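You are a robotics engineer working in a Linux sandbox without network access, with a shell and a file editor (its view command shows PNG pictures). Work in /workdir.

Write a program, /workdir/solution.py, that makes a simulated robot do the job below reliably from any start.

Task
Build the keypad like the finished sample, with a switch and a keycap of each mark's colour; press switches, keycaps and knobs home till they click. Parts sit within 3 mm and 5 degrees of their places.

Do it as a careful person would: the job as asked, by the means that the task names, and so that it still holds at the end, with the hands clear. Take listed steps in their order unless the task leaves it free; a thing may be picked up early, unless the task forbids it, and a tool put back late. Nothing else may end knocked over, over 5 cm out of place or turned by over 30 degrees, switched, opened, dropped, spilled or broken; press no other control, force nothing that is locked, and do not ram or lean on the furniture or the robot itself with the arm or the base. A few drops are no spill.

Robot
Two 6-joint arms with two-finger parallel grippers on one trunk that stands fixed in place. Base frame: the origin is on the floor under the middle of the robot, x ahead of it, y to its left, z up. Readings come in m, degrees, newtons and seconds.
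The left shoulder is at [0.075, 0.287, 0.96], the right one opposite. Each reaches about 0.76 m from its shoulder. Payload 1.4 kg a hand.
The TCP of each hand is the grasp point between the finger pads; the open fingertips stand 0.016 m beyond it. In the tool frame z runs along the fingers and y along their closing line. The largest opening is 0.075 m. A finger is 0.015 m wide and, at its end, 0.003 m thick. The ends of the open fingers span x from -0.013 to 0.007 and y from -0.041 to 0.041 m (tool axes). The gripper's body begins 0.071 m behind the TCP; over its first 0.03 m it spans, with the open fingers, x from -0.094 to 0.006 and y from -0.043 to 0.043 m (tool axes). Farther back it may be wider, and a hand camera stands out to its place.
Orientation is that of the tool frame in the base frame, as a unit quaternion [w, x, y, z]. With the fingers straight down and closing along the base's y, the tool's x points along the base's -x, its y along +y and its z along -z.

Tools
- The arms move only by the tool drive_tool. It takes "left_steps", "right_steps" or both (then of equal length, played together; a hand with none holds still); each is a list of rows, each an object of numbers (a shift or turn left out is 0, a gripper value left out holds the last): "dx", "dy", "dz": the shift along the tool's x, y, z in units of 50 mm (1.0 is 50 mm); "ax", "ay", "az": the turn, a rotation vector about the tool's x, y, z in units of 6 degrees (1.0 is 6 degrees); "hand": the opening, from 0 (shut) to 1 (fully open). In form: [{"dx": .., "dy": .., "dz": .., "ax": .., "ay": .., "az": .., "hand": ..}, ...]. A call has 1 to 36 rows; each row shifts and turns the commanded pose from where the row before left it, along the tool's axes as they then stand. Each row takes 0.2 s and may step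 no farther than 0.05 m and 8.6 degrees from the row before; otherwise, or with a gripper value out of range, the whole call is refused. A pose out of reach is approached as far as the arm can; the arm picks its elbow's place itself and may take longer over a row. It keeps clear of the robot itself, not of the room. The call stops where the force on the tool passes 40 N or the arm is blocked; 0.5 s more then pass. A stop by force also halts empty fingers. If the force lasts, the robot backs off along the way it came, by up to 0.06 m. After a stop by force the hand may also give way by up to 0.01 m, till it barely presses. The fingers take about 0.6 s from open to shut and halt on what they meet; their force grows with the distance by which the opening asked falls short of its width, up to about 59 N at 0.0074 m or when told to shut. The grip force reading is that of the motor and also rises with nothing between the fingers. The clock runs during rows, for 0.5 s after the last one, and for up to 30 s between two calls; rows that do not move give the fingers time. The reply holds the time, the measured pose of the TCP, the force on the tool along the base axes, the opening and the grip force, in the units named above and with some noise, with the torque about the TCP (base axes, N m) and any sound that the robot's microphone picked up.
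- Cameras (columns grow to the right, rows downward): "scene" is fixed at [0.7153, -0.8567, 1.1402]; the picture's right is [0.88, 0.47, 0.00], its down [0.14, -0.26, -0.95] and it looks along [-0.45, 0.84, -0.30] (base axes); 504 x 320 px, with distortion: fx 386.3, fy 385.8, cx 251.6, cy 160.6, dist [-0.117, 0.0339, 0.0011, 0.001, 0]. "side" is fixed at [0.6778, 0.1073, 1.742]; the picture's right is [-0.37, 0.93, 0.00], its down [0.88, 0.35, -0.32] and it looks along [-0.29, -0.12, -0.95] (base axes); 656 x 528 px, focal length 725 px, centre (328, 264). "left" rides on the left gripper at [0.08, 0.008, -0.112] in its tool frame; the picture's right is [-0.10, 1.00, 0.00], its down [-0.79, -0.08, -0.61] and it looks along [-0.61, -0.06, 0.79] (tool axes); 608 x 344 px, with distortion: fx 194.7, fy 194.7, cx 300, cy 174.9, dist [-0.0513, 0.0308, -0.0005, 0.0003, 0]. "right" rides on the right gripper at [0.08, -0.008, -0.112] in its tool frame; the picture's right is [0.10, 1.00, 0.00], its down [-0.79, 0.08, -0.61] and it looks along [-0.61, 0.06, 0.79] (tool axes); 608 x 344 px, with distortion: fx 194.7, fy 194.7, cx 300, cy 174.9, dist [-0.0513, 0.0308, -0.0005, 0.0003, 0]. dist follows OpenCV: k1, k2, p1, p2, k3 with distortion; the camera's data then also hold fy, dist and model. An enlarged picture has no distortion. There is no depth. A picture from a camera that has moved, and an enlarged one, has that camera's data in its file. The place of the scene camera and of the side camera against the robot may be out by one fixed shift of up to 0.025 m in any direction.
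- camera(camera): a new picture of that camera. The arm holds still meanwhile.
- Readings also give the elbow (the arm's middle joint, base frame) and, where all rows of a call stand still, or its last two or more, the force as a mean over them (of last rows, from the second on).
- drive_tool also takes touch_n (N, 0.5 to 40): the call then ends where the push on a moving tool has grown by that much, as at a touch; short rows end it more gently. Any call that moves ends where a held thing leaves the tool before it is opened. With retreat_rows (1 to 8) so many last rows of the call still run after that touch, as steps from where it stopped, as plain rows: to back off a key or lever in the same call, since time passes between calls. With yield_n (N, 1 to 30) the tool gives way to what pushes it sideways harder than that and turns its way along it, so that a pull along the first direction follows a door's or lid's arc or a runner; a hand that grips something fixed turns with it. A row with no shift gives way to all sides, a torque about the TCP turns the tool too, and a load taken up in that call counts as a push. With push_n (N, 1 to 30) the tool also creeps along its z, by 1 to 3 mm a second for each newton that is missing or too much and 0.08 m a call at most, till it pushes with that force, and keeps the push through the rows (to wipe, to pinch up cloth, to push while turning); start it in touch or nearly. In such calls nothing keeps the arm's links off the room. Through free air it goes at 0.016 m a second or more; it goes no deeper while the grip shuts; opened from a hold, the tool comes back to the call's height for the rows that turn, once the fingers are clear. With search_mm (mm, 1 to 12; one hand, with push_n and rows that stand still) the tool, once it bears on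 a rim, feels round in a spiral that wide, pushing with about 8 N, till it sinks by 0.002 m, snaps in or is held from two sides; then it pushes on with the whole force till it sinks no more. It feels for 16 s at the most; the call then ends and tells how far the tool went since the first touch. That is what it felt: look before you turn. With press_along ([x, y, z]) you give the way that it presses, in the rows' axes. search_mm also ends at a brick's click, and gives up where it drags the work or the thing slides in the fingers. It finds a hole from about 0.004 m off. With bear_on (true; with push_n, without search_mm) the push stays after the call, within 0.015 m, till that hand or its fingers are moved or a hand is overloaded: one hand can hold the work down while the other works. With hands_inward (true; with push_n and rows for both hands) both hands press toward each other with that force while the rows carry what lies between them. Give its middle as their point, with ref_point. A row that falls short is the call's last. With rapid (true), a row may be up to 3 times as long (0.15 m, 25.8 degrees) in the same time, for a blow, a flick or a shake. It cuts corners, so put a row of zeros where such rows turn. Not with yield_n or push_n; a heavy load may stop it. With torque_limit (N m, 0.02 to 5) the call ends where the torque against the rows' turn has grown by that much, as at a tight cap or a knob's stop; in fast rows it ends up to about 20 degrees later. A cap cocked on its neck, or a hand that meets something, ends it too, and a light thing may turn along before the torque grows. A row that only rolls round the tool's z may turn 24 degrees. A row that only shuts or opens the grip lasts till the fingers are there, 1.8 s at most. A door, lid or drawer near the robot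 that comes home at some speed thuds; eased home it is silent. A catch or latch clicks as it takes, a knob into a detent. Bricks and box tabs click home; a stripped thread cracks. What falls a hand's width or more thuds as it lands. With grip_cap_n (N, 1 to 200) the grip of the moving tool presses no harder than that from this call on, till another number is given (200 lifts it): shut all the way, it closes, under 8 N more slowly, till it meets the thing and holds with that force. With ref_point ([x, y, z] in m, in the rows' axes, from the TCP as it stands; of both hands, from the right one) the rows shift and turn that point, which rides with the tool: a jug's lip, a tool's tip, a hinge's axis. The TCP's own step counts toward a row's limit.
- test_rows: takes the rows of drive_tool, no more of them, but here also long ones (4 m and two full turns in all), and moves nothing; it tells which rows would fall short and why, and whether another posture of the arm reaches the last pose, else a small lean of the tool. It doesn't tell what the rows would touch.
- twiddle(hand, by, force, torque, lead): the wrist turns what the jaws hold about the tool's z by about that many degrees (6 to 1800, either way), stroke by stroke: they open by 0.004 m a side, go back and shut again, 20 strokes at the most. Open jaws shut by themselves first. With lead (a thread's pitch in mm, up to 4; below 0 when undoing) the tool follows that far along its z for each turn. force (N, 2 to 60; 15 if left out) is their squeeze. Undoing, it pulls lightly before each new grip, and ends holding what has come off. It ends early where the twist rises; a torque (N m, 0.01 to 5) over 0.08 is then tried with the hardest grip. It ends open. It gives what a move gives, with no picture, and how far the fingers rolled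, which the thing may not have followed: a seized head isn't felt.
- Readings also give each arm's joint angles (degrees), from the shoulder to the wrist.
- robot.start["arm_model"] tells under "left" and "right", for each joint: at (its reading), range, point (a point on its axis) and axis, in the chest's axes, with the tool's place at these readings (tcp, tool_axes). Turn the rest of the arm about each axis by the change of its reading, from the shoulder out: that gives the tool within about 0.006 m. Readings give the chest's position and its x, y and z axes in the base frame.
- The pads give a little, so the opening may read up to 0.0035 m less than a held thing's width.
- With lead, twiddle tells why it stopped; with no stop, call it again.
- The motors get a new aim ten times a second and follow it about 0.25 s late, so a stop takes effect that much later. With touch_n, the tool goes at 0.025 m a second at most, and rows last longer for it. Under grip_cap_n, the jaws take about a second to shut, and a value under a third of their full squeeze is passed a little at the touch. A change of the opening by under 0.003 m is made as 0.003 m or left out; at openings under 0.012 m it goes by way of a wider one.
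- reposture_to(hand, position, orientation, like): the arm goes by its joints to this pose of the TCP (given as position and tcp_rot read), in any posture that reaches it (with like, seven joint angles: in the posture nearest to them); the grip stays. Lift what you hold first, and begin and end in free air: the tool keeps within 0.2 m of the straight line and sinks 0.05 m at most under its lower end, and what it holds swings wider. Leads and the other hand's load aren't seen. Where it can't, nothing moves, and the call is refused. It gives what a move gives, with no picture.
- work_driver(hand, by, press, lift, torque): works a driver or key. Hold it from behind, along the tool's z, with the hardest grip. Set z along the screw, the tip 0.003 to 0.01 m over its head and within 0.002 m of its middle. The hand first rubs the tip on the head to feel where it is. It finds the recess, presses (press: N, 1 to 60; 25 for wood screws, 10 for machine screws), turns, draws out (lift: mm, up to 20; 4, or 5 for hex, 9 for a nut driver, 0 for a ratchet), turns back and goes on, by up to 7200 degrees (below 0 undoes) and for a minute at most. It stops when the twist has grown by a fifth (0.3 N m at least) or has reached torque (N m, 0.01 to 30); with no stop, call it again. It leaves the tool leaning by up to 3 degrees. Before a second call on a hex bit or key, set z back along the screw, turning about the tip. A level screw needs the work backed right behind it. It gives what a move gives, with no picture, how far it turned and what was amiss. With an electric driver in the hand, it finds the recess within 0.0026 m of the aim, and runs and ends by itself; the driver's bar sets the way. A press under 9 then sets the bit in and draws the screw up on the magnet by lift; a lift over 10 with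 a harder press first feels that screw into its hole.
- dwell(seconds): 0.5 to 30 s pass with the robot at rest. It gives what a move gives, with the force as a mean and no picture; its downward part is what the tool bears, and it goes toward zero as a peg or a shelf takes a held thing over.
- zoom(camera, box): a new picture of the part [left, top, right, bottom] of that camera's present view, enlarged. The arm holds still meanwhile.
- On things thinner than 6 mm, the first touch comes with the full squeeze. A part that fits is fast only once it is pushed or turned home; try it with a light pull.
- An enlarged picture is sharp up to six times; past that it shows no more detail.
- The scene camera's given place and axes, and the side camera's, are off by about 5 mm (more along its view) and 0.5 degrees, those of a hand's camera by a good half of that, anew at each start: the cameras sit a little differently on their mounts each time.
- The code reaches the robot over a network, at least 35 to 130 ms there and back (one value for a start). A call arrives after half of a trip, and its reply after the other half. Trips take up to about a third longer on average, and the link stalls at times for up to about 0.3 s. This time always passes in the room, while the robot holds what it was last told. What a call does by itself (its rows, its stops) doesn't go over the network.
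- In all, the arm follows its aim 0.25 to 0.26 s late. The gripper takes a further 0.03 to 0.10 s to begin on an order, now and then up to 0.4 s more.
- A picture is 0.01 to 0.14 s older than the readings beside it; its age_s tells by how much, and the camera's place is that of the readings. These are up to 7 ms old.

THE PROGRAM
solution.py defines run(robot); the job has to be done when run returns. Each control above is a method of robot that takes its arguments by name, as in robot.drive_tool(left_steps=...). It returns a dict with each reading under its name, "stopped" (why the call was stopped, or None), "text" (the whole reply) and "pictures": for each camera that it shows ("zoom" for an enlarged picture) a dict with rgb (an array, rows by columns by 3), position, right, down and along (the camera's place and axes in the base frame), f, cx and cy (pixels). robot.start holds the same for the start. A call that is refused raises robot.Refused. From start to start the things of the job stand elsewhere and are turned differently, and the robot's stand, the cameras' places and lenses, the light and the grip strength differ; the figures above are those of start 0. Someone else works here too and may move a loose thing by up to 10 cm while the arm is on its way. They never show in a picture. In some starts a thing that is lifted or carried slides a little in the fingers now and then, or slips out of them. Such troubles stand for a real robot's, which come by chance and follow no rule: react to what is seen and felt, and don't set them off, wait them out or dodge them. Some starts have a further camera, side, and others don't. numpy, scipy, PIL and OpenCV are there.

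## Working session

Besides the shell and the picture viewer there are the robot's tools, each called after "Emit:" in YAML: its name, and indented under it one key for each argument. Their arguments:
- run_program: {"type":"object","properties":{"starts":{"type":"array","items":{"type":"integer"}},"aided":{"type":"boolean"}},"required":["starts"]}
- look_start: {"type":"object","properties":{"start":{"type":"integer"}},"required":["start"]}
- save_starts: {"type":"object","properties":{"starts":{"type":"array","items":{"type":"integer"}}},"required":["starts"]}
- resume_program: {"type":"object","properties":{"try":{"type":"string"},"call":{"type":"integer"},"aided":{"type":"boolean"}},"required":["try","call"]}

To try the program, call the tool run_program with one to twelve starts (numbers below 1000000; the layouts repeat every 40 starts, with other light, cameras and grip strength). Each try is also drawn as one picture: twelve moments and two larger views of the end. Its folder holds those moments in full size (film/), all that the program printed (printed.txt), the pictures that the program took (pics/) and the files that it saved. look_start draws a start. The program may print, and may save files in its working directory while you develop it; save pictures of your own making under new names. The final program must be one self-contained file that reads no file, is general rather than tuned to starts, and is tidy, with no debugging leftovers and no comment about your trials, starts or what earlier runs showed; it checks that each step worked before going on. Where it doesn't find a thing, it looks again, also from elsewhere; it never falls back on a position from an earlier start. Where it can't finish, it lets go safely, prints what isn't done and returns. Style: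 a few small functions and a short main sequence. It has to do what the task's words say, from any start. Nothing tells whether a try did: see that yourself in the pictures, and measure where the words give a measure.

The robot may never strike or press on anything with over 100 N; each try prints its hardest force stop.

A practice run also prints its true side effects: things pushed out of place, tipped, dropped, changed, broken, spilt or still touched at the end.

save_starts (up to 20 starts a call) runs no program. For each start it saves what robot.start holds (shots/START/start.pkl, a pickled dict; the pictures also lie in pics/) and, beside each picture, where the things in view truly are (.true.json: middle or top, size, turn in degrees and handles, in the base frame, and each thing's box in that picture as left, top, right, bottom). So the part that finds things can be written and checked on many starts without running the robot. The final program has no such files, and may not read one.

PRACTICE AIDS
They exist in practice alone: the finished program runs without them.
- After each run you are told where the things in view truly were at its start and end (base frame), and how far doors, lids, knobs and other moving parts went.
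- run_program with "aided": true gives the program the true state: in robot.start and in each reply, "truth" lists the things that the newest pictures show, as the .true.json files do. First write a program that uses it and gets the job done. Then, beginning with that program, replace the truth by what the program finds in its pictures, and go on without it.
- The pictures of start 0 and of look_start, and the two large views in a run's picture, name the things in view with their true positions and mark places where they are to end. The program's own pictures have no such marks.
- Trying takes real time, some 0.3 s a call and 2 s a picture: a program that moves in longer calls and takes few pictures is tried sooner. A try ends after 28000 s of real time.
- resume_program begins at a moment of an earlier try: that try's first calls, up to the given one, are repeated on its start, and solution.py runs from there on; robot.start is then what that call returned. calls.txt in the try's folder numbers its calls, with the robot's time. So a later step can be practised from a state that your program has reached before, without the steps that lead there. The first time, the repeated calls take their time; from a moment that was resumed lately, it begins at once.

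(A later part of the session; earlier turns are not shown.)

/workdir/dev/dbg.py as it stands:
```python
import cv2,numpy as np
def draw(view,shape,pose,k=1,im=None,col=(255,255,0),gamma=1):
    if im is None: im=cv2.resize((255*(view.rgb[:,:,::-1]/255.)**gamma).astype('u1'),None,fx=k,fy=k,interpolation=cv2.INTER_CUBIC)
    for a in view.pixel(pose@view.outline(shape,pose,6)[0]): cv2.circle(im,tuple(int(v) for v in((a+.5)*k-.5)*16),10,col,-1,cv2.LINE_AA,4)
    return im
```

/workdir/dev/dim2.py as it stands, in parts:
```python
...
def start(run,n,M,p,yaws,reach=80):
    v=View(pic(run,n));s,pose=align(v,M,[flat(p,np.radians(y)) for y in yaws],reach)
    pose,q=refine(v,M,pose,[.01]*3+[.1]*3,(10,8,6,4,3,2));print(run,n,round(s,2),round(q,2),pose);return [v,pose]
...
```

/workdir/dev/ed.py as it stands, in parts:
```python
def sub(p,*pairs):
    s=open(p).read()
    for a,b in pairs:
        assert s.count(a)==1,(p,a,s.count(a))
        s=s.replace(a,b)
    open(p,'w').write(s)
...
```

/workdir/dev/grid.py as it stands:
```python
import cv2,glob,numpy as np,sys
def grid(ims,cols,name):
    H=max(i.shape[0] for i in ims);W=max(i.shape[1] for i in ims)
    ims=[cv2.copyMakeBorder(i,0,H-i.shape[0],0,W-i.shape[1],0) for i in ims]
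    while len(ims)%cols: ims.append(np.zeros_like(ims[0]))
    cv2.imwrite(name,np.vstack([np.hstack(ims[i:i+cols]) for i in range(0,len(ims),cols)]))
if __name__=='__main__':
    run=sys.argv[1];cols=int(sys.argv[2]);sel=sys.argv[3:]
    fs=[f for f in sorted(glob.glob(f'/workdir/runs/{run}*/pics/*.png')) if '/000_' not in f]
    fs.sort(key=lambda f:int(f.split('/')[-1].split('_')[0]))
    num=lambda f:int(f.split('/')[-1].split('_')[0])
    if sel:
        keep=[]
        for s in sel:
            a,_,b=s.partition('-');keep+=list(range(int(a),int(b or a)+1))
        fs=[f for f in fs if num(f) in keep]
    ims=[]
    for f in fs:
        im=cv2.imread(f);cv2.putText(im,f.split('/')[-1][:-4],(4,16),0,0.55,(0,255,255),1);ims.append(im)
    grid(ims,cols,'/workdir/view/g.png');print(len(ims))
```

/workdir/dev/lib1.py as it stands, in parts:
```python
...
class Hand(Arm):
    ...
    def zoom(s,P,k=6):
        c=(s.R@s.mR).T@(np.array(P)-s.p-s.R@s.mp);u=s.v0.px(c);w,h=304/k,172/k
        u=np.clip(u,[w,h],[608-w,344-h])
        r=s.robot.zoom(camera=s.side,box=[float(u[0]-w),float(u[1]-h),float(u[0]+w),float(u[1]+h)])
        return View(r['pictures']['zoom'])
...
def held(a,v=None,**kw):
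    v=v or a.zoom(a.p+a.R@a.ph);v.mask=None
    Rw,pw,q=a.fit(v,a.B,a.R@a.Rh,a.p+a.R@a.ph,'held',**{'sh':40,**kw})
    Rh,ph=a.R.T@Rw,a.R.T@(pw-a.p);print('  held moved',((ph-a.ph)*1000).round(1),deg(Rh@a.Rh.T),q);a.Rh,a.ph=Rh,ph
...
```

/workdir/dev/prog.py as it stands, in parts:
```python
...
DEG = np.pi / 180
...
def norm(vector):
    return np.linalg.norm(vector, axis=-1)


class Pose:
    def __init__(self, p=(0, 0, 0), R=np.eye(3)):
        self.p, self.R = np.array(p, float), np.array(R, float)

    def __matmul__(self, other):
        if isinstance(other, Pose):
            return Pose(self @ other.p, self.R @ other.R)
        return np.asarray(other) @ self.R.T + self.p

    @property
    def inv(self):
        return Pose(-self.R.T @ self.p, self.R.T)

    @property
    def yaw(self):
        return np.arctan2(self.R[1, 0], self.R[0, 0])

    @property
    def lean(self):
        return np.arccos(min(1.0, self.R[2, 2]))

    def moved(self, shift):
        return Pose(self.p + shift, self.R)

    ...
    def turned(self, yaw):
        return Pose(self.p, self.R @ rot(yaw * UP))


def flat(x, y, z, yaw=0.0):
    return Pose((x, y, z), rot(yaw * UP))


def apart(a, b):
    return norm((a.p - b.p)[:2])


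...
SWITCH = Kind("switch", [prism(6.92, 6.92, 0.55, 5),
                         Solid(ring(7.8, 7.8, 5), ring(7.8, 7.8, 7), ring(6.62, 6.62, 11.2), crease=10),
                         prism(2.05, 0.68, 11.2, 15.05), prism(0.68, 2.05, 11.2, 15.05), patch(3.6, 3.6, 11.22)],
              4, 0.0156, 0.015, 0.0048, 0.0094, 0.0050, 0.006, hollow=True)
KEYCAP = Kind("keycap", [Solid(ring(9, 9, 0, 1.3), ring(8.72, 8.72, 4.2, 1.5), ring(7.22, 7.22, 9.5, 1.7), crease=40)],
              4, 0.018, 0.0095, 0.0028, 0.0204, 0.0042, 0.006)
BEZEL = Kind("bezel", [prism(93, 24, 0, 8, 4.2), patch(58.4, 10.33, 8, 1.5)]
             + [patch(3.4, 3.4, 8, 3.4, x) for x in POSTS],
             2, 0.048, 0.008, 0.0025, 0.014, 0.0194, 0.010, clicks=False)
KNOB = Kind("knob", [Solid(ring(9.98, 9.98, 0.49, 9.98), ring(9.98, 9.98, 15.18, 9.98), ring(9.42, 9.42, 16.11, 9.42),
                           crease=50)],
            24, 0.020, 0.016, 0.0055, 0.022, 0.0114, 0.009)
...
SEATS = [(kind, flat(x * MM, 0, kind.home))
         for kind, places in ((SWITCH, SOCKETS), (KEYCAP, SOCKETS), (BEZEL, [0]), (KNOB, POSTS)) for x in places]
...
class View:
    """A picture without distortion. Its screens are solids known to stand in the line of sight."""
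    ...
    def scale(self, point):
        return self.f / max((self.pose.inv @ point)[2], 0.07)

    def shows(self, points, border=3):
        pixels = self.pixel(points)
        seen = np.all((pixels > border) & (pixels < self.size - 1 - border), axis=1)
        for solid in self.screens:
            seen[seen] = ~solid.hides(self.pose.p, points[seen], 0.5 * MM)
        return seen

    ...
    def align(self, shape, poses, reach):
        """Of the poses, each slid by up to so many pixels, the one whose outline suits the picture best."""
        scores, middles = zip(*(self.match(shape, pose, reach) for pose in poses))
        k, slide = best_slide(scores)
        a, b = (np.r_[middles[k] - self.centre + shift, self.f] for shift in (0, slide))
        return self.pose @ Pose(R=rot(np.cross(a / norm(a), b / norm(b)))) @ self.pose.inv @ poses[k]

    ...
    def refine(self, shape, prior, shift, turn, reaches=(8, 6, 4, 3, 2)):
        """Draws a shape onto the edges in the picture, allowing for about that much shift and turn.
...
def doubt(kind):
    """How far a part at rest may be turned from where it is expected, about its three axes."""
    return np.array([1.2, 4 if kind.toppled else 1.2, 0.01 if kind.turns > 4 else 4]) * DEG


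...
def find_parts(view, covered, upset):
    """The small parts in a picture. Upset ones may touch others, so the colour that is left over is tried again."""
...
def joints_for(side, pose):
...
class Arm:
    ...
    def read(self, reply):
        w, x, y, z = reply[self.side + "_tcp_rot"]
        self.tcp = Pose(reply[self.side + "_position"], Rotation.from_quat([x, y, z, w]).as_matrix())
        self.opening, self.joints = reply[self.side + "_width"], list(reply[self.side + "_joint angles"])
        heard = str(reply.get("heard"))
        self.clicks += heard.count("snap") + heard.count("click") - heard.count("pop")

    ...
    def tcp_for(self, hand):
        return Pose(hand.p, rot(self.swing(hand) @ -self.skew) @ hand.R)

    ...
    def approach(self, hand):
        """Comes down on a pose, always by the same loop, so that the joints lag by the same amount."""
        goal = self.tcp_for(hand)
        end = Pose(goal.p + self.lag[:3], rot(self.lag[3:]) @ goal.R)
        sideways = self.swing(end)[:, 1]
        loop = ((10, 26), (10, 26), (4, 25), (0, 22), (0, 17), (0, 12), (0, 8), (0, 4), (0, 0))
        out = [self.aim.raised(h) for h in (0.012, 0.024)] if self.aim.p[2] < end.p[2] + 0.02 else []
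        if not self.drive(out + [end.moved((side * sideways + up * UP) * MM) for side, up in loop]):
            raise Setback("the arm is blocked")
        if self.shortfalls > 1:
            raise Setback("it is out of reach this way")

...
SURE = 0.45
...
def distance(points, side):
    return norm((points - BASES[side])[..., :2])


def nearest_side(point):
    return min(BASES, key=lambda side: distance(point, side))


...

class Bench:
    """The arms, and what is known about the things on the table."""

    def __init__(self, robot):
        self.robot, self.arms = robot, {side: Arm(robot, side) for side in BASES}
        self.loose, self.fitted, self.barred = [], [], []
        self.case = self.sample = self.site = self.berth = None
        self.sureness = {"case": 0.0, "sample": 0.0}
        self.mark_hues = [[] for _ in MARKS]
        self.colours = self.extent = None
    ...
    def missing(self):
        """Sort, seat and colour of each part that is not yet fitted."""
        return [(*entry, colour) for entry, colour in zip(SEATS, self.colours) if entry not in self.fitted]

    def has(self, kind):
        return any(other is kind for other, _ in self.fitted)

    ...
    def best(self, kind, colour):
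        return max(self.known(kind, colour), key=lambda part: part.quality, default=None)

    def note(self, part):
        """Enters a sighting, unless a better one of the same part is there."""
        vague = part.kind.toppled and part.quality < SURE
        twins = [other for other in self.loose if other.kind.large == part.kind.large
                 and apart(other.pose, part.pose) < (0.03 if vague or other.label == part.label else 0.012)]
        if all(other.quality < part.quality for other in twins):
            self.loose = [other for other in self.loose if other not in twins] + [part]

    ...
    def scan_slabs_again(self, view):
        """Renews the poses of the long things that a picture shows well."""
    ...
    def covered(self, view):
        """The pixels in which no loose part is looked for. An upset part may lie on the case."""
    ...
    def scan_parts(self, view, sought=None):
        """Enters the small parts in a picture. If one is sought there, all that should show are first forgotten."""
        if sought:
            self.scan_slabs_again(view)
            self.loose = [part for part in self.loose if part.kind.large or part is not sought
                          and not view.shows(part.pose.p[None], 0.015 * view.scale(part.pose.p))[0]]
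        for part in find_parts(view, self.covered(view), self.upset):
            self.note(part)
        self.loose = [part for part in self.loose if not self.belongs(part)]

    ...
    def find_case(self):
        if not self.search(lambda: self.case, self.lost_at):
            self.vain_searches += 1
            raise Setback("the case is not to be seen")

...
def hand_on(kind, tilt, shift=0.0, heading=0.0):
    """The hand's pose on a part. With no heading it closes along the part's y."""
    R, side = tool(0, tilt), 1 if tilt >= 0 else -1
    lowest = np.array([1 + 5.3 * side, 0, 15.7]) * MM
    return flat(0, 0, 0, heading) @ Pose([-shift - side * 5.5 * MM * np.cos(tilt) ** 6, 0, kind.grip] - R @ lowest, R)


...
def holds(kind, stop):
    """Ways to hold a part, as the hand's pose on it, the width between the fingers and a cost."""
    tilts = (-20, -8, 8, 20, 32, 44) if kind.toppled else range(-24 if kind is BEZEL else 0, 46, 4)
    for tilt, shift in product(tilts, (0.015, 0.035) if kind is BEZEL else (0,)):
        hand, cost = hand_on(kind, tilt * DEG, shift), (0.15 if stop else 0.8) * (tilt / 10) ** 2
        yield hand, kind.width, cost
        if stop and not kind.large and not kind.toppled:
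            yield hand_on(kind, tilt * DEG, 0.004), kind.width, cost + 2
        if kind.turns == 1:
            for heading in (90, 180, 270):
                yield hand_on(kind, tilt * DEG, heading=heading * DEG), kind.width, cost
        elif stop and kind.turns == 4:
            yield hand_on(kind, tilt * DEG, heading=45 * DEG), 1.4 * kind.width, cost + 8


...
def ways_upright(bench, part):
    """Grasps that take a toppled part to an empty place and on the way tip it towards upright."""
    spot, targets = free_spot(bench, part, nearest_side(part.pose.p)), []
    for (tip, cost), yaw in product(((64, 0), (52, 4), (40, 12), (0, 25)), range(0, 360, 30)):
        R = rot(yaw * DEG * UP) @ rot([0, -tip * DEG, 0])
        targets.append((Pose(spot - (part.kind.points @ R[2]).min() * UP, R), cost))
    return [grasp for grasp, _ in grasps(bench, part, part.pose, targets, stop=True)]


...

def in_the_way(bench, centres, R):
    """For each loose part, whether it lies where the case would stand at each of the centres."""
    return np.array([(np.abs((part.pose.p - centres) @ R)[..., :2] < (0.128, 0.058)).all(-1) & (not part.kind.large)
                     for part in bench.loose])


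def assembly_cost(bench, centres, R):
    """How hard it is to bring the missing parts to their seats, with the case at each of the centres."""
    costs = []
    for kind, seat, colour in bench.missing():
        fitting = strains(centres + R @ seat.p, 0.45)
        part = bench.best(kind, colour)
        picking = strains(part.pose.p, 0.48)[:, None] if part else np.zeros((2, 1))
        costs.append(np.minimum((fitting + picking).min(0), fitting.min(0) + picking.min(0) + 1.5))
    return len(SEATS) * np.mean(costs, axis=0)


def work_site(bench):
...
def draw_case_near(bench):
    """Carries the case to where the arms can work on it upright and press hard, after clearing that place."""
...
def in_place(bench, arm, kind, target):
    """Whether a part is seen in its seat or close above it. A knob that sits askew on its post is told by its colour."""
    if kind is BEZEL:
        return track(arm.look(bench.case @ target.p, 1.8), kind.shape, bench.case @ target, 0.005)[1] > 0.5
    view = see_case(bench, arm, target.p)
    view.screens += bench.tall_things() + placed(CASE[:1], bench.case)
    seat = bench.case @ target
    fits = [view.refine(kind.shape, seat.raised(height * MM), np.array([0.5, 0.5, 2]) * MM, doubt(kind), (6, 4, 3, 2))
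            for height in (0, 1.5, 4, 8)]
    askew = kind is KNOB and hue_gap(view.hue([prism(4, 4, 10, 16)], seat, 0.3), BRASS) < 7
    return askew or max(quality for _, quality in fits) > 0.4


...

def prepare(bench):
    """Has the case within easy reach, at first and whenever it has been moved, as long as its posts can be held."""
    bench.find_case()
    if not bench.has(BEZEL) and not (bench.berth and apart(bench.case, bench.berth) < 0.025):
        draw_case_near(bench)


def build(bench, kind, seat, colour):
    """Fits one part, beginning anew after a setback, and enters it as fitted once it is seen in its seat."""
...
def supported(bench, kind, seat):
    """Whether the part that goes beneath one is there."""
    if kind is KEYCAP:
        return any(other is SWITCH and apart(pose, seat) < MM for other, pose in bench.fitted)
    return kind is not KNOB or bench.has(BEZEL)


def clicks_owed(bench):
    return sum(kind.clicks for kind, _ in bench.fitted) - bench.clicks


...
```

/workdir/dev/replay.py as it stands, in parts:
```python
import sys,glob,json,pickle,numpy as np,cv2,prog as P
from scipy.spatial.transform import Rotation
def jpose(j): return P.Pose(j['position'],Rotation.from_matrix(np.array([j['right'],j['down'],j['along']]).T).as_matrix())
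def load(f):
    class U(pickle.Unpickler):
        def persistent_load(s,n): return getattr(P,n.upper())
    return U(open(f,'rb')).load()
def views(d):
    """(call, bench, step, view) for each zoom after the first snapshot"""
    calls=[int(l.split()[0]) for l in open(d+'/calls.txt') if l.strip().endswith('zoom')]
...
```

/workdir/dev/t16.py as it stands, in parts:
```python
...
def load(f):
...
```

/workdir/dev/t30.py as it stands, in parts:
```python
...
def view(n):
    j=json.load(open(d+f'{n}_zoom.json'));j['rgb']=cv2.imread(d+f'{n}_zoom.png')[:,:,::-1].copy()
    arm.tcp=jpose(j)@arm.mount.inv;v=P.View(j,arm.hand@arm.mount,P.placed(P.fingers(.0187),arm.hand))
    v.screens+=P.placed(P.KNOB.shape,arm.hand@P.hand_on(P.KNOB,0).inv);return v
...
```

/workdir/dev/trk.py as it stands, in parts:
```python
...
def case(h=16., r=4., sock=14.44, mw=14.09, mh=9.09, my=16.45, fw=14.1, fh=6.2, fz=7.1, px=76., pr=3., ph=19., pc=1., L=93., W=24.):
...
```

View /workdir/view/g.png

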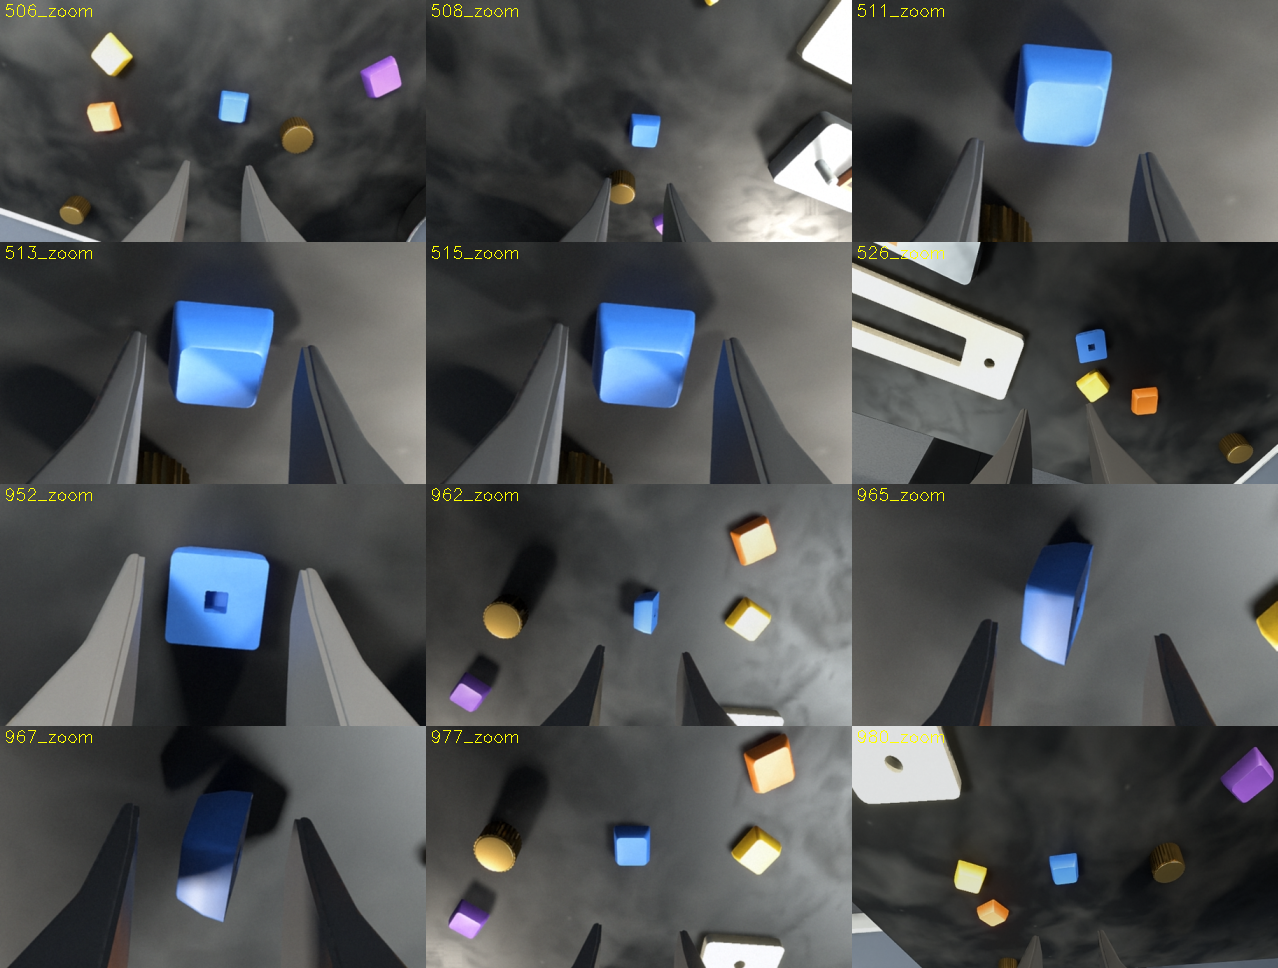

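```bash
cd /workdir; cat > solution.py <<'EOF'
def run(robot):
    print("\n".join(l for l in robot.start['text'].split("\n") if not l.startswith(("left","chest"))))
    robot.camera(camera="right")
    robot.zoom(camera="right", box=[250,130,360,200])
EOF
```

```text
(no output)
```

Emit:
resume_program:
  try: "048_start9012"
  call: 472

```text
start 9012: the program ran to its end; ended at 865 s after 2 calls; force stops 0; side effects: kp cap blue is still touched; picture: runs/050_start9012/film.png
truly, at the start (base frame, m): keypad case middle [0.52, 0.07, 0.768], turned -90.0 degrees; keypad bezel middle [0.405, 0.07, 0.754], turned -90.0 degrees; green key switch middle [0.455, 0.076, 0.758], turned -64.0 degrees; green keycap middle [0.594, -0.094, 0.755], turned -81.0 degrees; red key switch middle [0.42, 0.402, 0.758], turned -45.0 degrees; red keycap middle [0.569, -0.165, 0.755], turned -166.0 degrees; blue key switch middle [0.458, 0.026, 0.758], turned 21.0 degrees; blue keycap middle [0.499, -0.077, 0.755], turned 17.0 degrees; yellow key switch middle [0.394, 0.266, 0.758], turned -176.0 degrees; yellow keycap middle [0.417, -0.079, 0.755], turned 64.0 degrees; purple key switch middle [0.45, 0.273, 0.758], turned -144.0 degrees; purple keycap middle [0.573, -0.024, 0.755], turned -126.0 degrees; orange key switch middle [0.397, 0.204, 0.758], turned -49.0 degrees; orange keycap middle [0.453, -0.027, 0.755], turned -1.0 degrees; brass knob middle [0.545, -0.075, 0.758], turned -105.0 degrees; brass knob middle [0.413, -0.211, 0.758], turned -152.0 degrees
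truly, at the end (base frame, m): keypad case middle [0.474, 0.108, 0.768], turned -92.0 degrees; keypad bezel middle [0.405, 0.07, 0.754], turned -90.0 degrees; green key switch middle [0.475, 0.155, 0.769], turned 88.0 degrees; green keycap middle [0.475, 0.155, 0.777], turned 179.0 degrees; red key switch middle [0.474, 0.136, 0.769], turned -93.0 degrees; red keycap middle [0.474, 0.136, 0.777], turned 89.0 degrees; blue key switch middle [0.474, 0.117, 0.769], turned 178.0 degrees; blue keycap middle [0.424, -0.074, 0.764], turned -61.0 degrees; yellow key switch middle [0.473, 0.098, 0.769], turned 87.0 degrees; yellow keycap middle [0.417, -0.079, 0.755], turned 64.0 degrees; purple key switch middle [0.473, 0.079, 0.769], turned 178.0 degrees; purple keycap middle [0.573, -0.024, 0.755], turned -126.0 degrees; orange key switch middle [0.472, 0.06, 0.769], turned -93.0 degrees; orange keycap middle [0.42, -0.121, 0.755], turned -60.0 degrees; brass knob middle [0.545, -0.075, 0.758], turned -105.0 degrees; brass knob middle [0.413, -0.211, 0.758], turned -152.0 degrees
time_s: 865.1
right_position: [0.4207, -0.0549, 0.7803]
right_tcp_rot: [0.09, 0.497, 0.862, -0.046]
right_ft_force: [1.0, 0.0, 3.7]
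right_torque: [-0.07, 0.08, -0.01]
right_width: 0.0164
right_grasp_force: 50.9
right_joint angles: [33.0, 46.1, 0.0, 85.3, 48.6, 101.6, 92.9]
right_elbow: [0.2361, -0.1859, 1.1429]
right joints allow a turn about the tool's z of: [20.0, -220.0]
```

```bash
cd /workdir/dev; cat > an3.py <<'EOF'
import json,sys,cv2,numpy as np,prog as P
from scipy.spatial.transform import Rotation
from dbg import draw
from grid import grid
np.set_printoptions(precision=1,suppress=True,linewidth=170)
P.Pose.__repr__=lambda s:f'<{(s.p*1000).round(1)} lean {np.degrees(s.lean):.1f} yaw {np.degrees(s.yaw):.1f} z {s.R[:,2].round(2).tolist()}>'
d='/workdir/runs/048_start9012/pics/'
def V(n):
    j=json.load(open(d+f'{n}_zoom.json'));rgb=cv2.imread(d+f'{n}_zoom.png')[:,:,::-1].copy()
    R=Rotation.from_matrix(np.array([j['right'],j['down'],j['along']]).T).as_matrix()
    return P.View({**j,'rgb':rgb},P.Pose(j['position'],R))
v=V(506)
for p in P.find_parts(v,np.zeros(v.rgb.shape[:2],bool),set()): print(p.label,p.pose,round(p.quality,2))
for seq in ((580,583,585,587,589,591),(633,636,638),(947,950,952)):
    v=V(seq[0]);parts=P.find_parts(v,np.zeros(v.rgb.shape[:2],bool),{('keycap','blue')})
    p=[p for p in parts if p.colour=='blue'][0];print(seq[0],p.kind.toppled and P.TOPPLED.index(p.kind),p.pose,round(p.quality,2))
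    kind,pose=p.kind,p.pose;ims=[]
    for step,n in enumerate(seq[1:]):
        v=V(n)
        guess=v.align(kind.shape,[pose.turned(k*P.DEG) for k in (-4,-2,0,2,4)],int(0.009*v.scale(pose.p)))
        pose,q=v.refine(kind.shape,guess,0.01,P.doubt(kind),(12,8,6,4,3,2));print('  ',n,pose,round(q,2))
        fl,q2=v.refine(kind.shape,P.flat(*guess.p,guess.yaw),0.01,np.radians([1.2,1.2,4]),(12,8,6,4,3,2));print('      flat',fl,round(q2,2))
        ims.append(draw(v,kind.shape,pose,col=(0,255,255)))
    if seq[0]==580: grid([cv2.resize(i,None,fx=.7,fy=.7) for i in ims],3,'/workdir/view/g.png')
EOF
python3 an3.py
```

```text
('keycap', 'orange') <[ 430.9 -109.2  747.9] lean 1.2 yaw 29.0 z [-0.0, 0.02, 1.0]> 0.77
('keycap', 'blue') <[508.6 -65.7 752.6] lean 0.1 yaw 17.2 z [-0.0, -0.0, 1.0]> 0.69
('keycap', 'purple') <[580.6 -12.  759.6] lean 1.7 yaw 54.4 z [-0.03, -0.0, 1.0]> 0.68
('knob', 'brass') <[555.6 -64.5 751.9] lean 0.8 yaw -0.1 z [0.0, -0.01, 1.0]> 0.63
('knob', 'brass') <[ 425.1 -202.   743.2] lean 0.9 yaw -0.0 z [-0.01, 0.01, 1.0]> 0.62
580 5 <[479.5 -71.7 757.1] lean 2.1 yaw 3.2 z [-0.04, 0.01, 1.0]> 0.98
   583 <[476.3 -72.7 755.3] lean 6.1 yaw 3.1 z [-0.05, 0.09, 0.99]> 0.85
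      flat <[476.3 -72.7 755.3] lean 5.6 yaw 3.1 z [-0.04, 0.09, 1.0]> 0.85
   585 <[474.7 -72.5 755.1] lean 7.8 yaw 2.5 z [-0.02, 0.13, 0.99]> 0.6
      flat <[475.1 -71.6 754.8] lean 3.3 yaw 3.4 z [-0.05, -0.03, 1.0]> 0.83
   587 <[474.2 -70.4 754.8] lean 9.0 yaw 1.7 z [-0.03, 0.15, 0.99]> 0.58
      flat <[474.7 -69.8 753.9] lean 4.0 yaw 2.9 z [-0.06, -0.02, 1.0]> 0.83
   589 <[476.4 -69.5 755.4] lean 13.8 yaw 5.3 z [-0.17, 0.16, 0.97]> 0.55
      flat <[475.6 -69.8 753.8] lean 4.5 yaw 2.9 z [-0.07, -0.02, 1.0]> 0.82
   591 <[475.3 -70.1 753.8] lean 14.2 yaw 3.1 z [-0.13, 0.21, 0.97]> 0.58
      flat <[474.9 -69.4 753.6] lean 4.8 yaw 1.6 z [-0.08, -0.02, 1.0]> 0.8
633 5 <[487.4 -74.1 757.3] lean 2.1 yaw 1.8 z [-0.04, 0.01, 1.0]> 0.97
   636 <[483.9 -75.2 755.7] lean 6.2 yaw 1.8 z [-0.05, 0.1, 0.99]> 0.86
      flat <[483.8 -75.2 755.7] lean 5.9 yaw 1.7 z [-0.04, 0.09, 0.99]> 0.85
   638 <[482.6 -74.5 755.1] lean 7.7 yaw 1.4 z [-0.02, 0.13, 0.99]> 0.65
      flat <[483.  -73.6 754.7] lean 3.5 yaw 2.2 z [-0.06, -0.03, 1.0]> 0.84
947 5 <[489.1 -74.7 757.5] lean 2.5 yaw 2.4 z [-0.04, 0.01, 1.0]> 0.98
   950 <[485.3 -75.4 755.4] lean 6.3 yaw 2.1 z [-0.04, 0.1, 0.99]> 0.84
      flat <[485.3 -75.4 755.4] lean 6.0 yaw 2.0 z [-0.04, 0.1, 0.99]> 0.84
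   952 <[484.  -74.7 755.5] lean 8.2 yaw 1.3 z [-0.0, 0.14, 0.99]> 0.6
      flat <[484.6 -73.9 754.9] lean 3.3 yaw 2.4 z [-0.05, -0.02, 1.0]> 0.82
```

View /workdir/view/g.png

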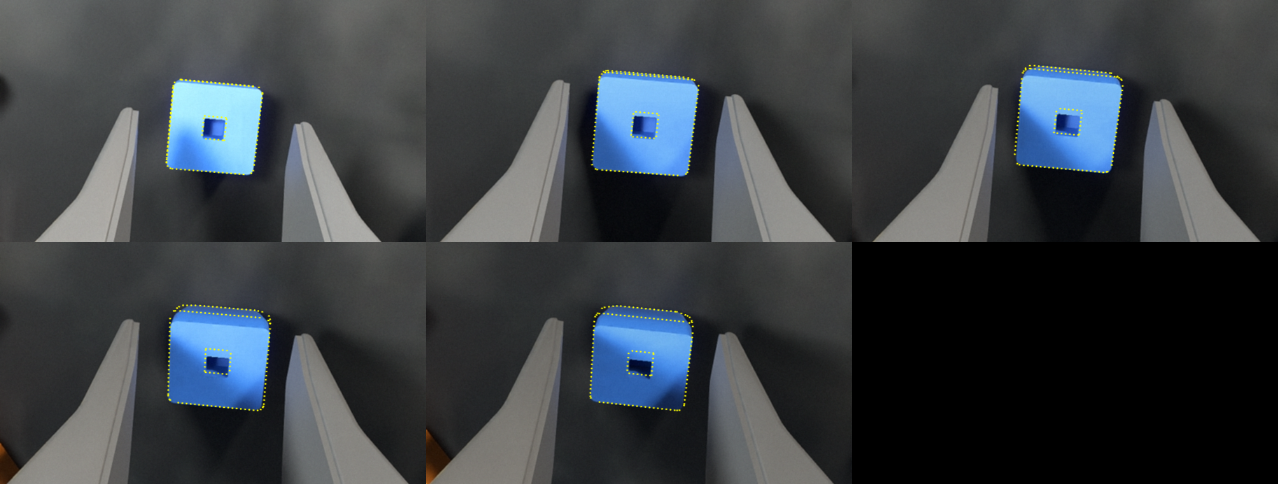

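```bash
cd /workdir; grep -h SHORT runs/04[0-7]_*/log.txt runs/03[0-9]_*/log.txt 2>/dev/null | cut -c1-200 | head -30; cat dev/ed.py; grep -n "toppled" dev/src/*.py | cut -c1-170
```

```text
  SHORT left h n: row 1 (row 1: joint 4 at its end (1 is at the shoulder); short by 0.003 m and 0.0 degrees)
  SHORT left h n: row 2 (row 2: joint 4 at its end (1 is at the shoulder); short by 0.013 m and 0.0 degrees)
  SHORT left h n: row 12 (row 12: the arm would meet the robot's body; short by 0.004 m and 3.0 degrees)
  SHORT left h n: row 1 (row 1: the arm would meet the robot's body; short by 0.005 m and 3.0 degrees)
  SHORT left h n: row 1 (row 1: the arm would meet the robot's body; short by 0.005 m and 3.0 degrees)
  SHORT left h n: row 1 (row 1: the arm would meet the robot's body; short by 0.005 m and 3.0 degrees)
  SHORT left h n: row 1 (row 1: the arm would meet the robot's body; short by 0.005 m and 3.0 degrees)
  SHORT left h n: row 1 (row 1: the arm would meet the robot's body; short by 0.005 m and 3.0 degrees)
  SHORT left h n: row 1 (row 1: the arm would meet the robot's body; short by 0.005 m and 3.0 degrees)
  SHORT left h n: row 1 (row 1: the arm would meet the robot's body; short by 0.005 m and 3.0 degrees)
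  SHORT left h n: row 1 (row 1: the arm would meet the robot's body; short by 0.005 m and 3.0 degrees)
  SHORT left h n: row 1 (row 1: the arm would meet the robot's body; short by 0.005 m and 3.0 degrees)
  SHORT left h n: row 1 (row 1: the arm would meet the robot's body; short by 0.005 m and 3.0 degrees)
  SHORT left h n: row 1 (row 1: the arm would meet the robot's body; short by 0.005 m and 3.0 degrees)
  SHORT right  an: row 5 (row 5: joint 4 at its end (1 is at the shoulder); short by 0.013 m and 0.0 degrees)
  SHORT right  an: row 3 (row 3: joint 4 at its end (1 is at the shoulder); short by 0.004 m and 1.0 degrees)
  SHORT right  an: row 3 (row 3: joint 4 at its end (1 is at the shoulder); short by 0.021 m and 1.0 degrees)
  SHORT right  an: row 2 (row 2: joint 4 at its end (1 is at the shoulder); short by 0.003 m and 0.0 degrees)
  SHORT right  an: row 1 (row 1: the arm can't take that pose from this posture; short by 0.012 m and 0.0 degrees)
  SHORT right  an: row 3 (row 3: the arm can't take that pose from this posture; short by 0.015 m and 5.0 degrees)
  SHORT right  an: row 2 (row 2: the arm can't take that pose from this posture; short by 0.013 m and 0.0 degrees)
  SHORT right  an: row 2 (row 2: the arm can't take that pose from this posture; short by 0.012 m and 0.0 degrees)
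  SHORT left h n: row 9 (row 9: the arm can't take that pose from this posture; short by 0.012 m and 2.0 degrees)
  SHORT left h n: row 4 (row 4: the arm can't take that pose from this posture; short by 0.005 m and 1.0 degrees)
  SHORT left h n: row 2 (row 2: the arm can't take that pose from this posture; short by 0.011 m and 0.0 degrees)
  SHORT left h n: row 3 (row 3: the arm can't take that pose from this posture; short by 0.011 m and 0.0 degrees)
  SHORT left h n: row 3 (row 3: the arm can't take that pose from this posture; short by 0.012 m and 0.0 degrees)
  SHORT left h n: row 9 (row 9: the arm can't take that pose from this posture; short by 0.012 m and 2.0 degrees)
  SHORT left h n: row 2 (row 2: the arm can't take that pose from this posture; short by 0.007 m and 0.0 degrees)
  SHORT left h n: row 2 (row 2: the arm can't take that pose from this posture; short by 0.012 m and 0.0 degrees)
def sub(p,*pairs):
    s=open(p).read()
    for a,b in pairs:
        assert s.count(a)==1,(p,a,s.count(a))
        s=s.replace(a,b)
    open(p,'w').write(s)
def between(p,a,b,new):
    s=open(p).read();i=s.index(a);j=s.index(b,i) if b else len(s)
    open(p,'w').write(s[:i]+new+s[j:])
dev/src/a_head.py:181:    toppled: bool = False
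dev/src/a_head.py:197:def toppled(kind, lean, *hollow):
dev/src/a_head.py:203:                   hollow=True, toppled=True)
dev/src/a_head.py:218:TOPPLED = ([toppled(SWITCH, lean) for lean in (78, 92, 106, 145)]
dev/src/a_head.py:219:           + [toppled(KEYCAP, lean, patch(2.3, 2.3, -0.02)) for lean in (102, 180)]
dev/src/a_head.py:220:           + [toppled(KNOB, lean, patch(3.1, 3.1, 0.47, 3.1)) for lean in (90, 180)])
dev/src/c_find.py:86:    return np.array([1.2, 4 if kind.toppled else 1.2, 0.01 if kind.turns > 4 else 4]) * DEG
dev/src/c_find.py:96:    hue, brass = view.hue(kind.shape, pose, 0.12 if kind.toppled else 0.25), kind.name == "knob"
dev/src/e_bench.py:151:        vague = part.kind.toppled and part.quality < SURE
dev/src/f_plan.py:56:    tilts = (-20, -8, 8, 20, 32, 44) if kind.toppled else range(-24 if kind is BEZEL else 0, 46, 4)
dev/src/f_plan.py:60:        if stop and not kind.large and not kind.toppled:
dev/src/f_plan.py:124:    """Grasps that take a toppled part to an empty place and on the way tip it towards upright."""
dev/src/f_plan.py:134:    if part.kind.toppled:
dev/src/g_job.py:19:        view = arm.look(part.pose.p, 1.7 if part.kind.large else 3 if part.kind.toppled else 2.2)
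dev/src/g_job.py:34:    tolerance *= 1.7 if kind is KNOB or kind.toppled else 1
dev/src/g_job.py:41:        guess = guess if kind.toppled or grasp.pose.lean > PROPPED else flat(*guess.p, guess.yaw)
dev/src/g_job.py:62:    if not kind.width - (0.011 if kind.toppled else 0.0038) < arm.opening < grasp.width + 2 * MM:
dev/src/g_job.py:119:        stops += not grasp.part.kind.toppled
```

```bash
cd /workdir/dev; python3 - <<'EOF'
from ed import *
sub('src/a_head.py',('''    @property
    def large(self):
''','''    @property
    def on_side(self):
        return self.toppled and self.turns == 1

    @property
    def large(self):
'''))
sub('src/c_find.py',('4 if kind.toppled else 1.2','4 if kind.on_side else 1.2'))
sub('src/d_arm.py',('''        if self.shortfalls > 1:
''','''        if self.shortfalls > 1 or self.shortfalls and norm(self.aim.p - self.tcp.p) > 0.018:
'''))
sub('src/e_bench.py',('''        """Enters the small parts in a picture. If one is sought there, all that should show are first forgotten."""
        if sought:
            self.scan_slabs_again(view)
            self.loose = [part for part in self.loose if part.kind.large or part is not sought
                          and not view.shows(part.pose.p[None], 0.015 * view.scale(part.pose.p))[0]]
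        for part in find_parts(view, self.covered(view), self.upset):
            self.note(part)
''','''        """Enters the small parts in a picture. If one is sought there, the picture replaces earlier sightings."""
        if sought:
            self.scan_slabs_again(view)
        parts = find_parts(view, self.covered(view), self.upset)
        if sought:
            self.loose = [old for old in self.loose if old is not sought and not outdated(old, view, parts)]
        for part in parts:
            self.note(part)
'''),('''class Bench:
''','''def outdated(old, view, parts):
    """Whether a picture and the parts found in it replace a sighting. A sure one may be hidden there by glare."""
    if old.kind.large or not view.shows(old.pose.p[None], 0.015 * view.scale(old.pose.p))[0]:
        return False
    return old.quality < SURE or any(part.label == old.label or apart(part.pose, old.pose) < 0.025 for part in parts)


class Bench:
'''))
sub('src/f_plan.py',
('(-20, -8, 8, 20, 32, 44) if kind.toppled','(-28, -20, -8, 8, 20, 32, 44) if kind.toppled'),
('''        if kind.turns == 1:
            for heading''','''        if kind.on_side:
            for heading'''),
('''        elif stop and kind.turns == 4:
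            yield hand_on(kind, tilt * DEG, heading=45 * DEG), 1.4 * kind.width, cost + 8
''','''        elif stop and kind.turns == 4:
            yield hand_on(kind, tilt * DEG, heading=45 * DEG), 1.4 * kind.width, 5 * cost + 8
'''),
('''    for (tip, cost), yaw in product(((64, 0), (52, 4), (40, 12), (0, 25)), range(0, 360, 30)):
''','''    tips = ((64, 0), (52, 4), (40, 12), (0, 25)) if part.kind.on_side else ((72, 0), (64, 4), (0, 25))
    for (tip, cost), yaw in product(tips, range(0, 360, 30)):
'''),
('''def in_the_way(bench, centres, R):
    """For each loose part, whether it lies where the case would stand at each of the centres."""
    return np.array([(np.abs((part.pose.p - centres) @ R)[..., :2] < (0.128, 0.058)).all(-1) & (not part.kind.large)
                     for part in bench.loose])
''','''def takes_up(centres, R, point):
    """Whether the case, standing at each of the centres, is on or close beside a point of the table."""
    return (np.abs((point - centres) @ R)[..., :2] < (0.128, 0.058)).all(-1)


def in_the_way(bench, centres, R):
    """For each loose part, whether it lies where the case would stand at each of the centres."""
    return np.array([takes_up(centres, R, part.pose.p) & (not part.kind.large) for part in bench.loose])


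def hinders(bench, centres, R, part):
    """Whether the case stands where the camera comes down low when the hand has to lean far out for a part."""
    if not part or part.kind.large:
        return False
    arm = bench.arms[nearest_side(part.pose.p)]
    pose = min((part.pose.turned(turn) for turn in np.arange(0, 360, 15 if part.kind.turns > 4 else 90) * DEG),
               key=lambda pose: distance(pose @ (-0.16, 0, 0), arm.side))
    elbow = joints_for(arm.side, arm.tcp_for(pose @ hand_on(part.kind, 32 * DEG)))[2]
    return (elbow < 52 * DEG) & takes_up(centres, R, pose @ (-0.16, 0, 0))
'''),
('''        costs.append(np.minimum((fitting + picking).min(0), fitting.min(0) + picking.min(0) + 1.5))
    return len(SEATS) * np.mean(costs, axis=0)
''','''        costs.append(np.minimum((fitting + picking).min(0), fitting.min(0) + picking.min(0) + 1.5)
                     + 35 * hinders(bench, centres, R, part))
    return len(SEATS) * np.mean(costs, axis=0)
'''))
sub('src/g_job.py',
('guess if kind.toppled or grasp','guess if kind.on_side or grasp'),
('''def prepare(bench):
    """Has the case within easy reach, at first and whenever it has been moved, as long as its posts can be held."""
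    bench.find_case()
    if not bench.has(BEZEL) and not (bench.berth and apart(bench.case, bench.berth) < 0.025):
        draw_case_near(bench)
''','''def prepare(bench, part):
    """Has the case within easy reach and out of the way to a part, as long as its posts can be held."""
    bench.find_case()
    moved = not bench.berth or apart(bench.case, bench.berth) > 0.025
    if not bench.has(BEZEL) and (moved or hinders(bench, bench.case.p, bench.case.R, part)):
        draw_case_near(bench)
'''),
('prepare(bench)\n                arm','prepare(bench, bench.best(kind, colour))\n                arm'),
('''def run(robot):
''','''def build_layer(bench, layer):
    """Fits all parts of one sort. Those that fail are tried once more, when the others are out of the way."""
    for _ in range(2):
        for kind, seat, colour in bench.missing():
            if kind is layer and supported(bench, kind, seat):
                build(bench, kind, seat, colour)


def run(robot):
'''),
('''        for kind, seat, colour in bench.missing():
            if supported(bench, kind, seat):
                build(bench, kind, seat, colour)
        press_all_home''','''        for layer in (SWITCH, KEYCAP, BEZEL, KNOB):
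            build_layer(bench, layer)
        press_all_home'''),
('"""Whether a part is seen in its seat or close above it. A knob that sits askew on its post is told by its colour."""','"""Whether a part is seen in its seat or close above it. A knob askew on its post is told by its colour."""'))
# keep build_layer next to supported()
s=open('src/g_job.py').read()
i=s.index('def build_layer');j=s.index('def run(robot)');blk=s[i:j];s=s[:i]+s[j:]
s=s.replace('def clicks_owed(bench)',blk+'def clicks_owed(bench)');open('src/g_job.py','w').write(s)
EOF
sh mk.sh; python3 lint.py; awk 'length>120{print FNR}' prog.py; ls *.py | tr '\n' ' '; ls ../shots | tr '\n' ' '
```

```text
once: ['__matmul__', 'run']
long insert 32
scan_slabs {'hues'}
attrs never read set()
an1.py an2.py an3.py arm.py dbg.py dim2.py dim3.py dim4.py dims.py e1.py e10.py e11.py e12.py e13.py e14.py e15.py e16.py e17.py e18.py e19.py e2.py e3.py e4.py e5.py e6.py e7.py e8.py e9.py ed.py fing.py fing2.py fit0.py grid.py k1.py k2.py kin.py lay.py lib0.py lib1.py lint.py maps.py prog.py prog_026.py prog_029.py prog_033.py prog_037.py prog_039.py prog_043.py prog_047.py reach.py reach2.py replay.py sheet.py sheet2.py show.py sol_048.py spot1.py sv.py sv2.py t1.py t10.py t11.py t12.py t13.py t14.py t15.py t16.py t17.py t18.py t19.py t2.py t20.py t21.py t22.py t23.py t24.py t25.py t26.py t27.py t28.py t29.py t3.py t30.py t31.py t32.py t33.py t4.py t5.py t6.py t7.py t8.py t9.py trk.py vis0.py wrap.py zl.py 0 1 10 100012 10011 1008 11 12 122 13 14 15 16 163 17 18 19 2 20 2009 204 21 22 23 24 245 25 26 27 28 286 29 3 30 31 32 327 33 34 35 36 37 38 39 4 40 5 500013 5010 6 7 777735 8 81 9 900014 
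```

```bash
cd /workdir/dev; grep -l work_site t*.py; python3 - <<'EOF'
import json,glob
f=glob.glob('/workdir/shots/33/pics/*.true.json');print(f)
for g in f:
    j=json.load(open(g));print(g,[t.get('name') for t in (j if isinstance(j,list) else j.get('things',j))][:30] if True else '');
print(json.dumps(j)[:700])
EOF
cat t27.py | head -50
```

```text
t15.py
t5.py
t6.py
t8.py
['/workdir/shots/33/pics/000_side.true.json', '/workdir/shots/33/pics/000_scene.true.json', '/workdir/shots/33/pics/000_right.true.json', '/workdir/shots/33/pics/000_left.true.json']
/workdir/shots/33/pics/000_side.true.json ['keypad case', 'keypad bezel', 'green key switch', 'green keycap', 'red key switch', 'red keycap', 'blue key switch', 'blue keycap', 'yellow key switch', 'yellow keycap', 'purple key switch', 'purple keycap', 'orange key switch', 'orange keycap', 'brass knob', 'brass knob']
/workdir/shots/33/pics/000_scene.true.json ['keypad case', 'keypad bezel', 'green key switch', 'green keycap', 'red key switch', 'red keycap', 'blue key switch', 'blue keycap', 'yellow key switch', 'yellow keycap', 'purple key switch', 'purple keycap', 'orange key switch', 'orange keycap', 'brass knob', 'brass knob']
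/workdir/shots/33/pics/000_right.true.json ['keypad case', 'keypad bezel', 'green key switch', 'green keycap', 'red key switch', 'red keycap', 'blue key switch', 'blue keycap', 'yellow key switch', 'yellow keycap', 'purple key switch', 'purple keycap', 'orange key switch', 'orange keycap', 'brass knob', 'brass knob']
/workdir/shots/33/pics/000_left.true.json ['keypad case', 'keypad bezel', 'green key switch', 'green keycap', 'red key switch', 'red keycap', 'blue key switch', 'blue keycap', 'yellow key switch', 'yellow keycap', 'purple key switch', 'purple keycap', 'orange key switch', 'orange keycap', 'brass knob', 'brass knob']
{"time_s": 0.0, "things": [{"name": "keypad case", "centre": [0.542, 0.035, 0.768], "size": [0.186, 0.048, 0.035], "yaw": -85.0, "tilt": 0, "foot_top_z": [0.75, 0.785], "box": [253, 183, 301, 205]}, {"name": "keypad bezel", "centre": [0.455, 0.07, 0.754], "size": [0.186, 0.048, 0.008], "yaw": -90.0, "tilt": 0, "foot_top_z": [0.75, 0.758], "box": [223, 152, 315, 175]}, {"name": "green key switch", "centre": [0.567, 0.158, 0.758], "size": [0.016, 0.016, 0.016], "yaw": -62.0, "tilt": 0, "foot_top_z": [0.75, 0.766], "box": [309, 197, 318, 204]}, {"name": "green keycap", "centre": [0.382, 0.108, 0.755], "size": [0.018, 0.018, 0.01], "yaw": -8.0, "tilt": 0, "foot_top_z": [0.75, 0.759], "box": [279
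import sys,json,cv2,numpy as np,glob,pickle,re,os,copy
import wrap,prog as P
from replay import jpose
wrap.save=lambda *a:'';wrap.LOG[0]=open('/dev/null','w')
def series(d):
    L=open(d+'/log.txt').read()
    calls=[int(l.split()[0]) for l in open(d+'/calls.txt') if l.strip().endswith('zoom')]
    fs=sorted(glob.glob(d+'/pics/*zoom.json'),key=lambda f:int(f.split('/')[-1].split('_')[0]))
    for step in (13,14):
        m=re.search(f'step {step} call (\\d+)',L)
        if not m: continue
        c0=int(m[1]);seg=L[m.start()+5:].split('####')[0]
        if ' W case' not in seg: continue
        pl=re.findall(r'knob (left|right) cost \S+ +tilt (\d+)',seg[:seg.index(' W case')]);side,tilt=pl[-1]
        b,k=wrap.restore(None,d+f'/st/{c0}.pkl');f0=b.arms[side].lens['f'];out=[]
        for c,f in zip(calls,fs):
            if c<=c0: continue
            j=json.load(open(f));z=j['f']/f0
            if out and abs(z-4)>.15: break
            if out or abs(z-1.78)<.05: j['file']=f[:-4]+'png';out.append(j)
        n=seg[seg.index(' W case'):].split('press 9')[0].split('heard')[0].split('!!')[0].count('rel <')
        yield step,d+f'/st/{c0}.pkl',side,int(tilt),out[:n]
def play(step,st,side,tilt,js):
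    b,k=wrap.restore(None,st);arm=b.arms[side];o=[];t=P.SEATS[step][1]
    if isinstance(arm.skew,P.Pose): arm.skew=P.rotvec(arm.skew.R);arm.skews=[arm.skew]*2
    b.fitted=[P.SEATS[[i for i,(k2,s2) in enumerate(P.SEATS) if k2 is k1 and P.apart(s1,s2)<.001][0]] for k1,s1 in b.fitted]
    def view(j):
        if 'rgb' not in j: j['rgb']=cv2.imread(j['file'])[:,:,::-1].copy()
        arm.tcp=jpose(j)@arm.mount.inv;return P.View(j,arm.hand@arm.mount,P.placed(P.fingers(.0187),arm.hand))
    v=view(js[1]);g=v.align(P.KNOB.shape,[arm.hand@P.hand_on(P.KNOB,tilt*P.DEG).inv],25)
    g=arm.hand@P.Pose((arm.hand.inv@g).p,P.hand_on(P.KNOB,tilt*P.DEG).inv.R)
    arm.held=arm.gripped=arm.hand.inv@v.refine(P.KNOB.shape,g,.004,.7*P.DEG,(6,4,3,2))[0];arm.holding=P.Part(P.KNOB,'brass',P.Pose(),1)
    for i,j in enumerate(js):
        arm.look=lambda *a:view(j);wrap.last['target']=t
        v=P.see_case(b,arm,t.p,wide=i==0);r=(b.case@t).inv@arm.hand@arm.held
        if 0<i<7: o.append('(%.1f,%.1f,%.1f)'%tuple(r.p*1000))
    return f'lean{b.case.lean/P.DEG:.1f} '+''.join(o)
if __name__=='__main__':
  base=P.track_along
  def free(view,shape,pose,sway):
    fit,q=base(view,shape,pose,sway);f2,q2=view.refine(shape,fit,.01,np.array([1.5,1.5,3])*P.DEG)
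    return (f2,q2) if q2>q+.03 else (fit,q)
  for d in sorted(glob.glob('/workdir/runs/03[5-9]*')+glob.glob('/workdir/runs/042*')):
    for s in series(d):
        if len(s[-1])<3: continue
        print(d[14:],s[0],s[2],s[3])
        for name,f in (('old',lambda v,sh,p,sw:P.track(v,sh,p,.005,sway=sw)),('along',base)):
            P.track_along=f
            try: print('  ',name.ljust(6),play(*s),flush=True)
            except P.Setback as e: print('  ',name,e)
```

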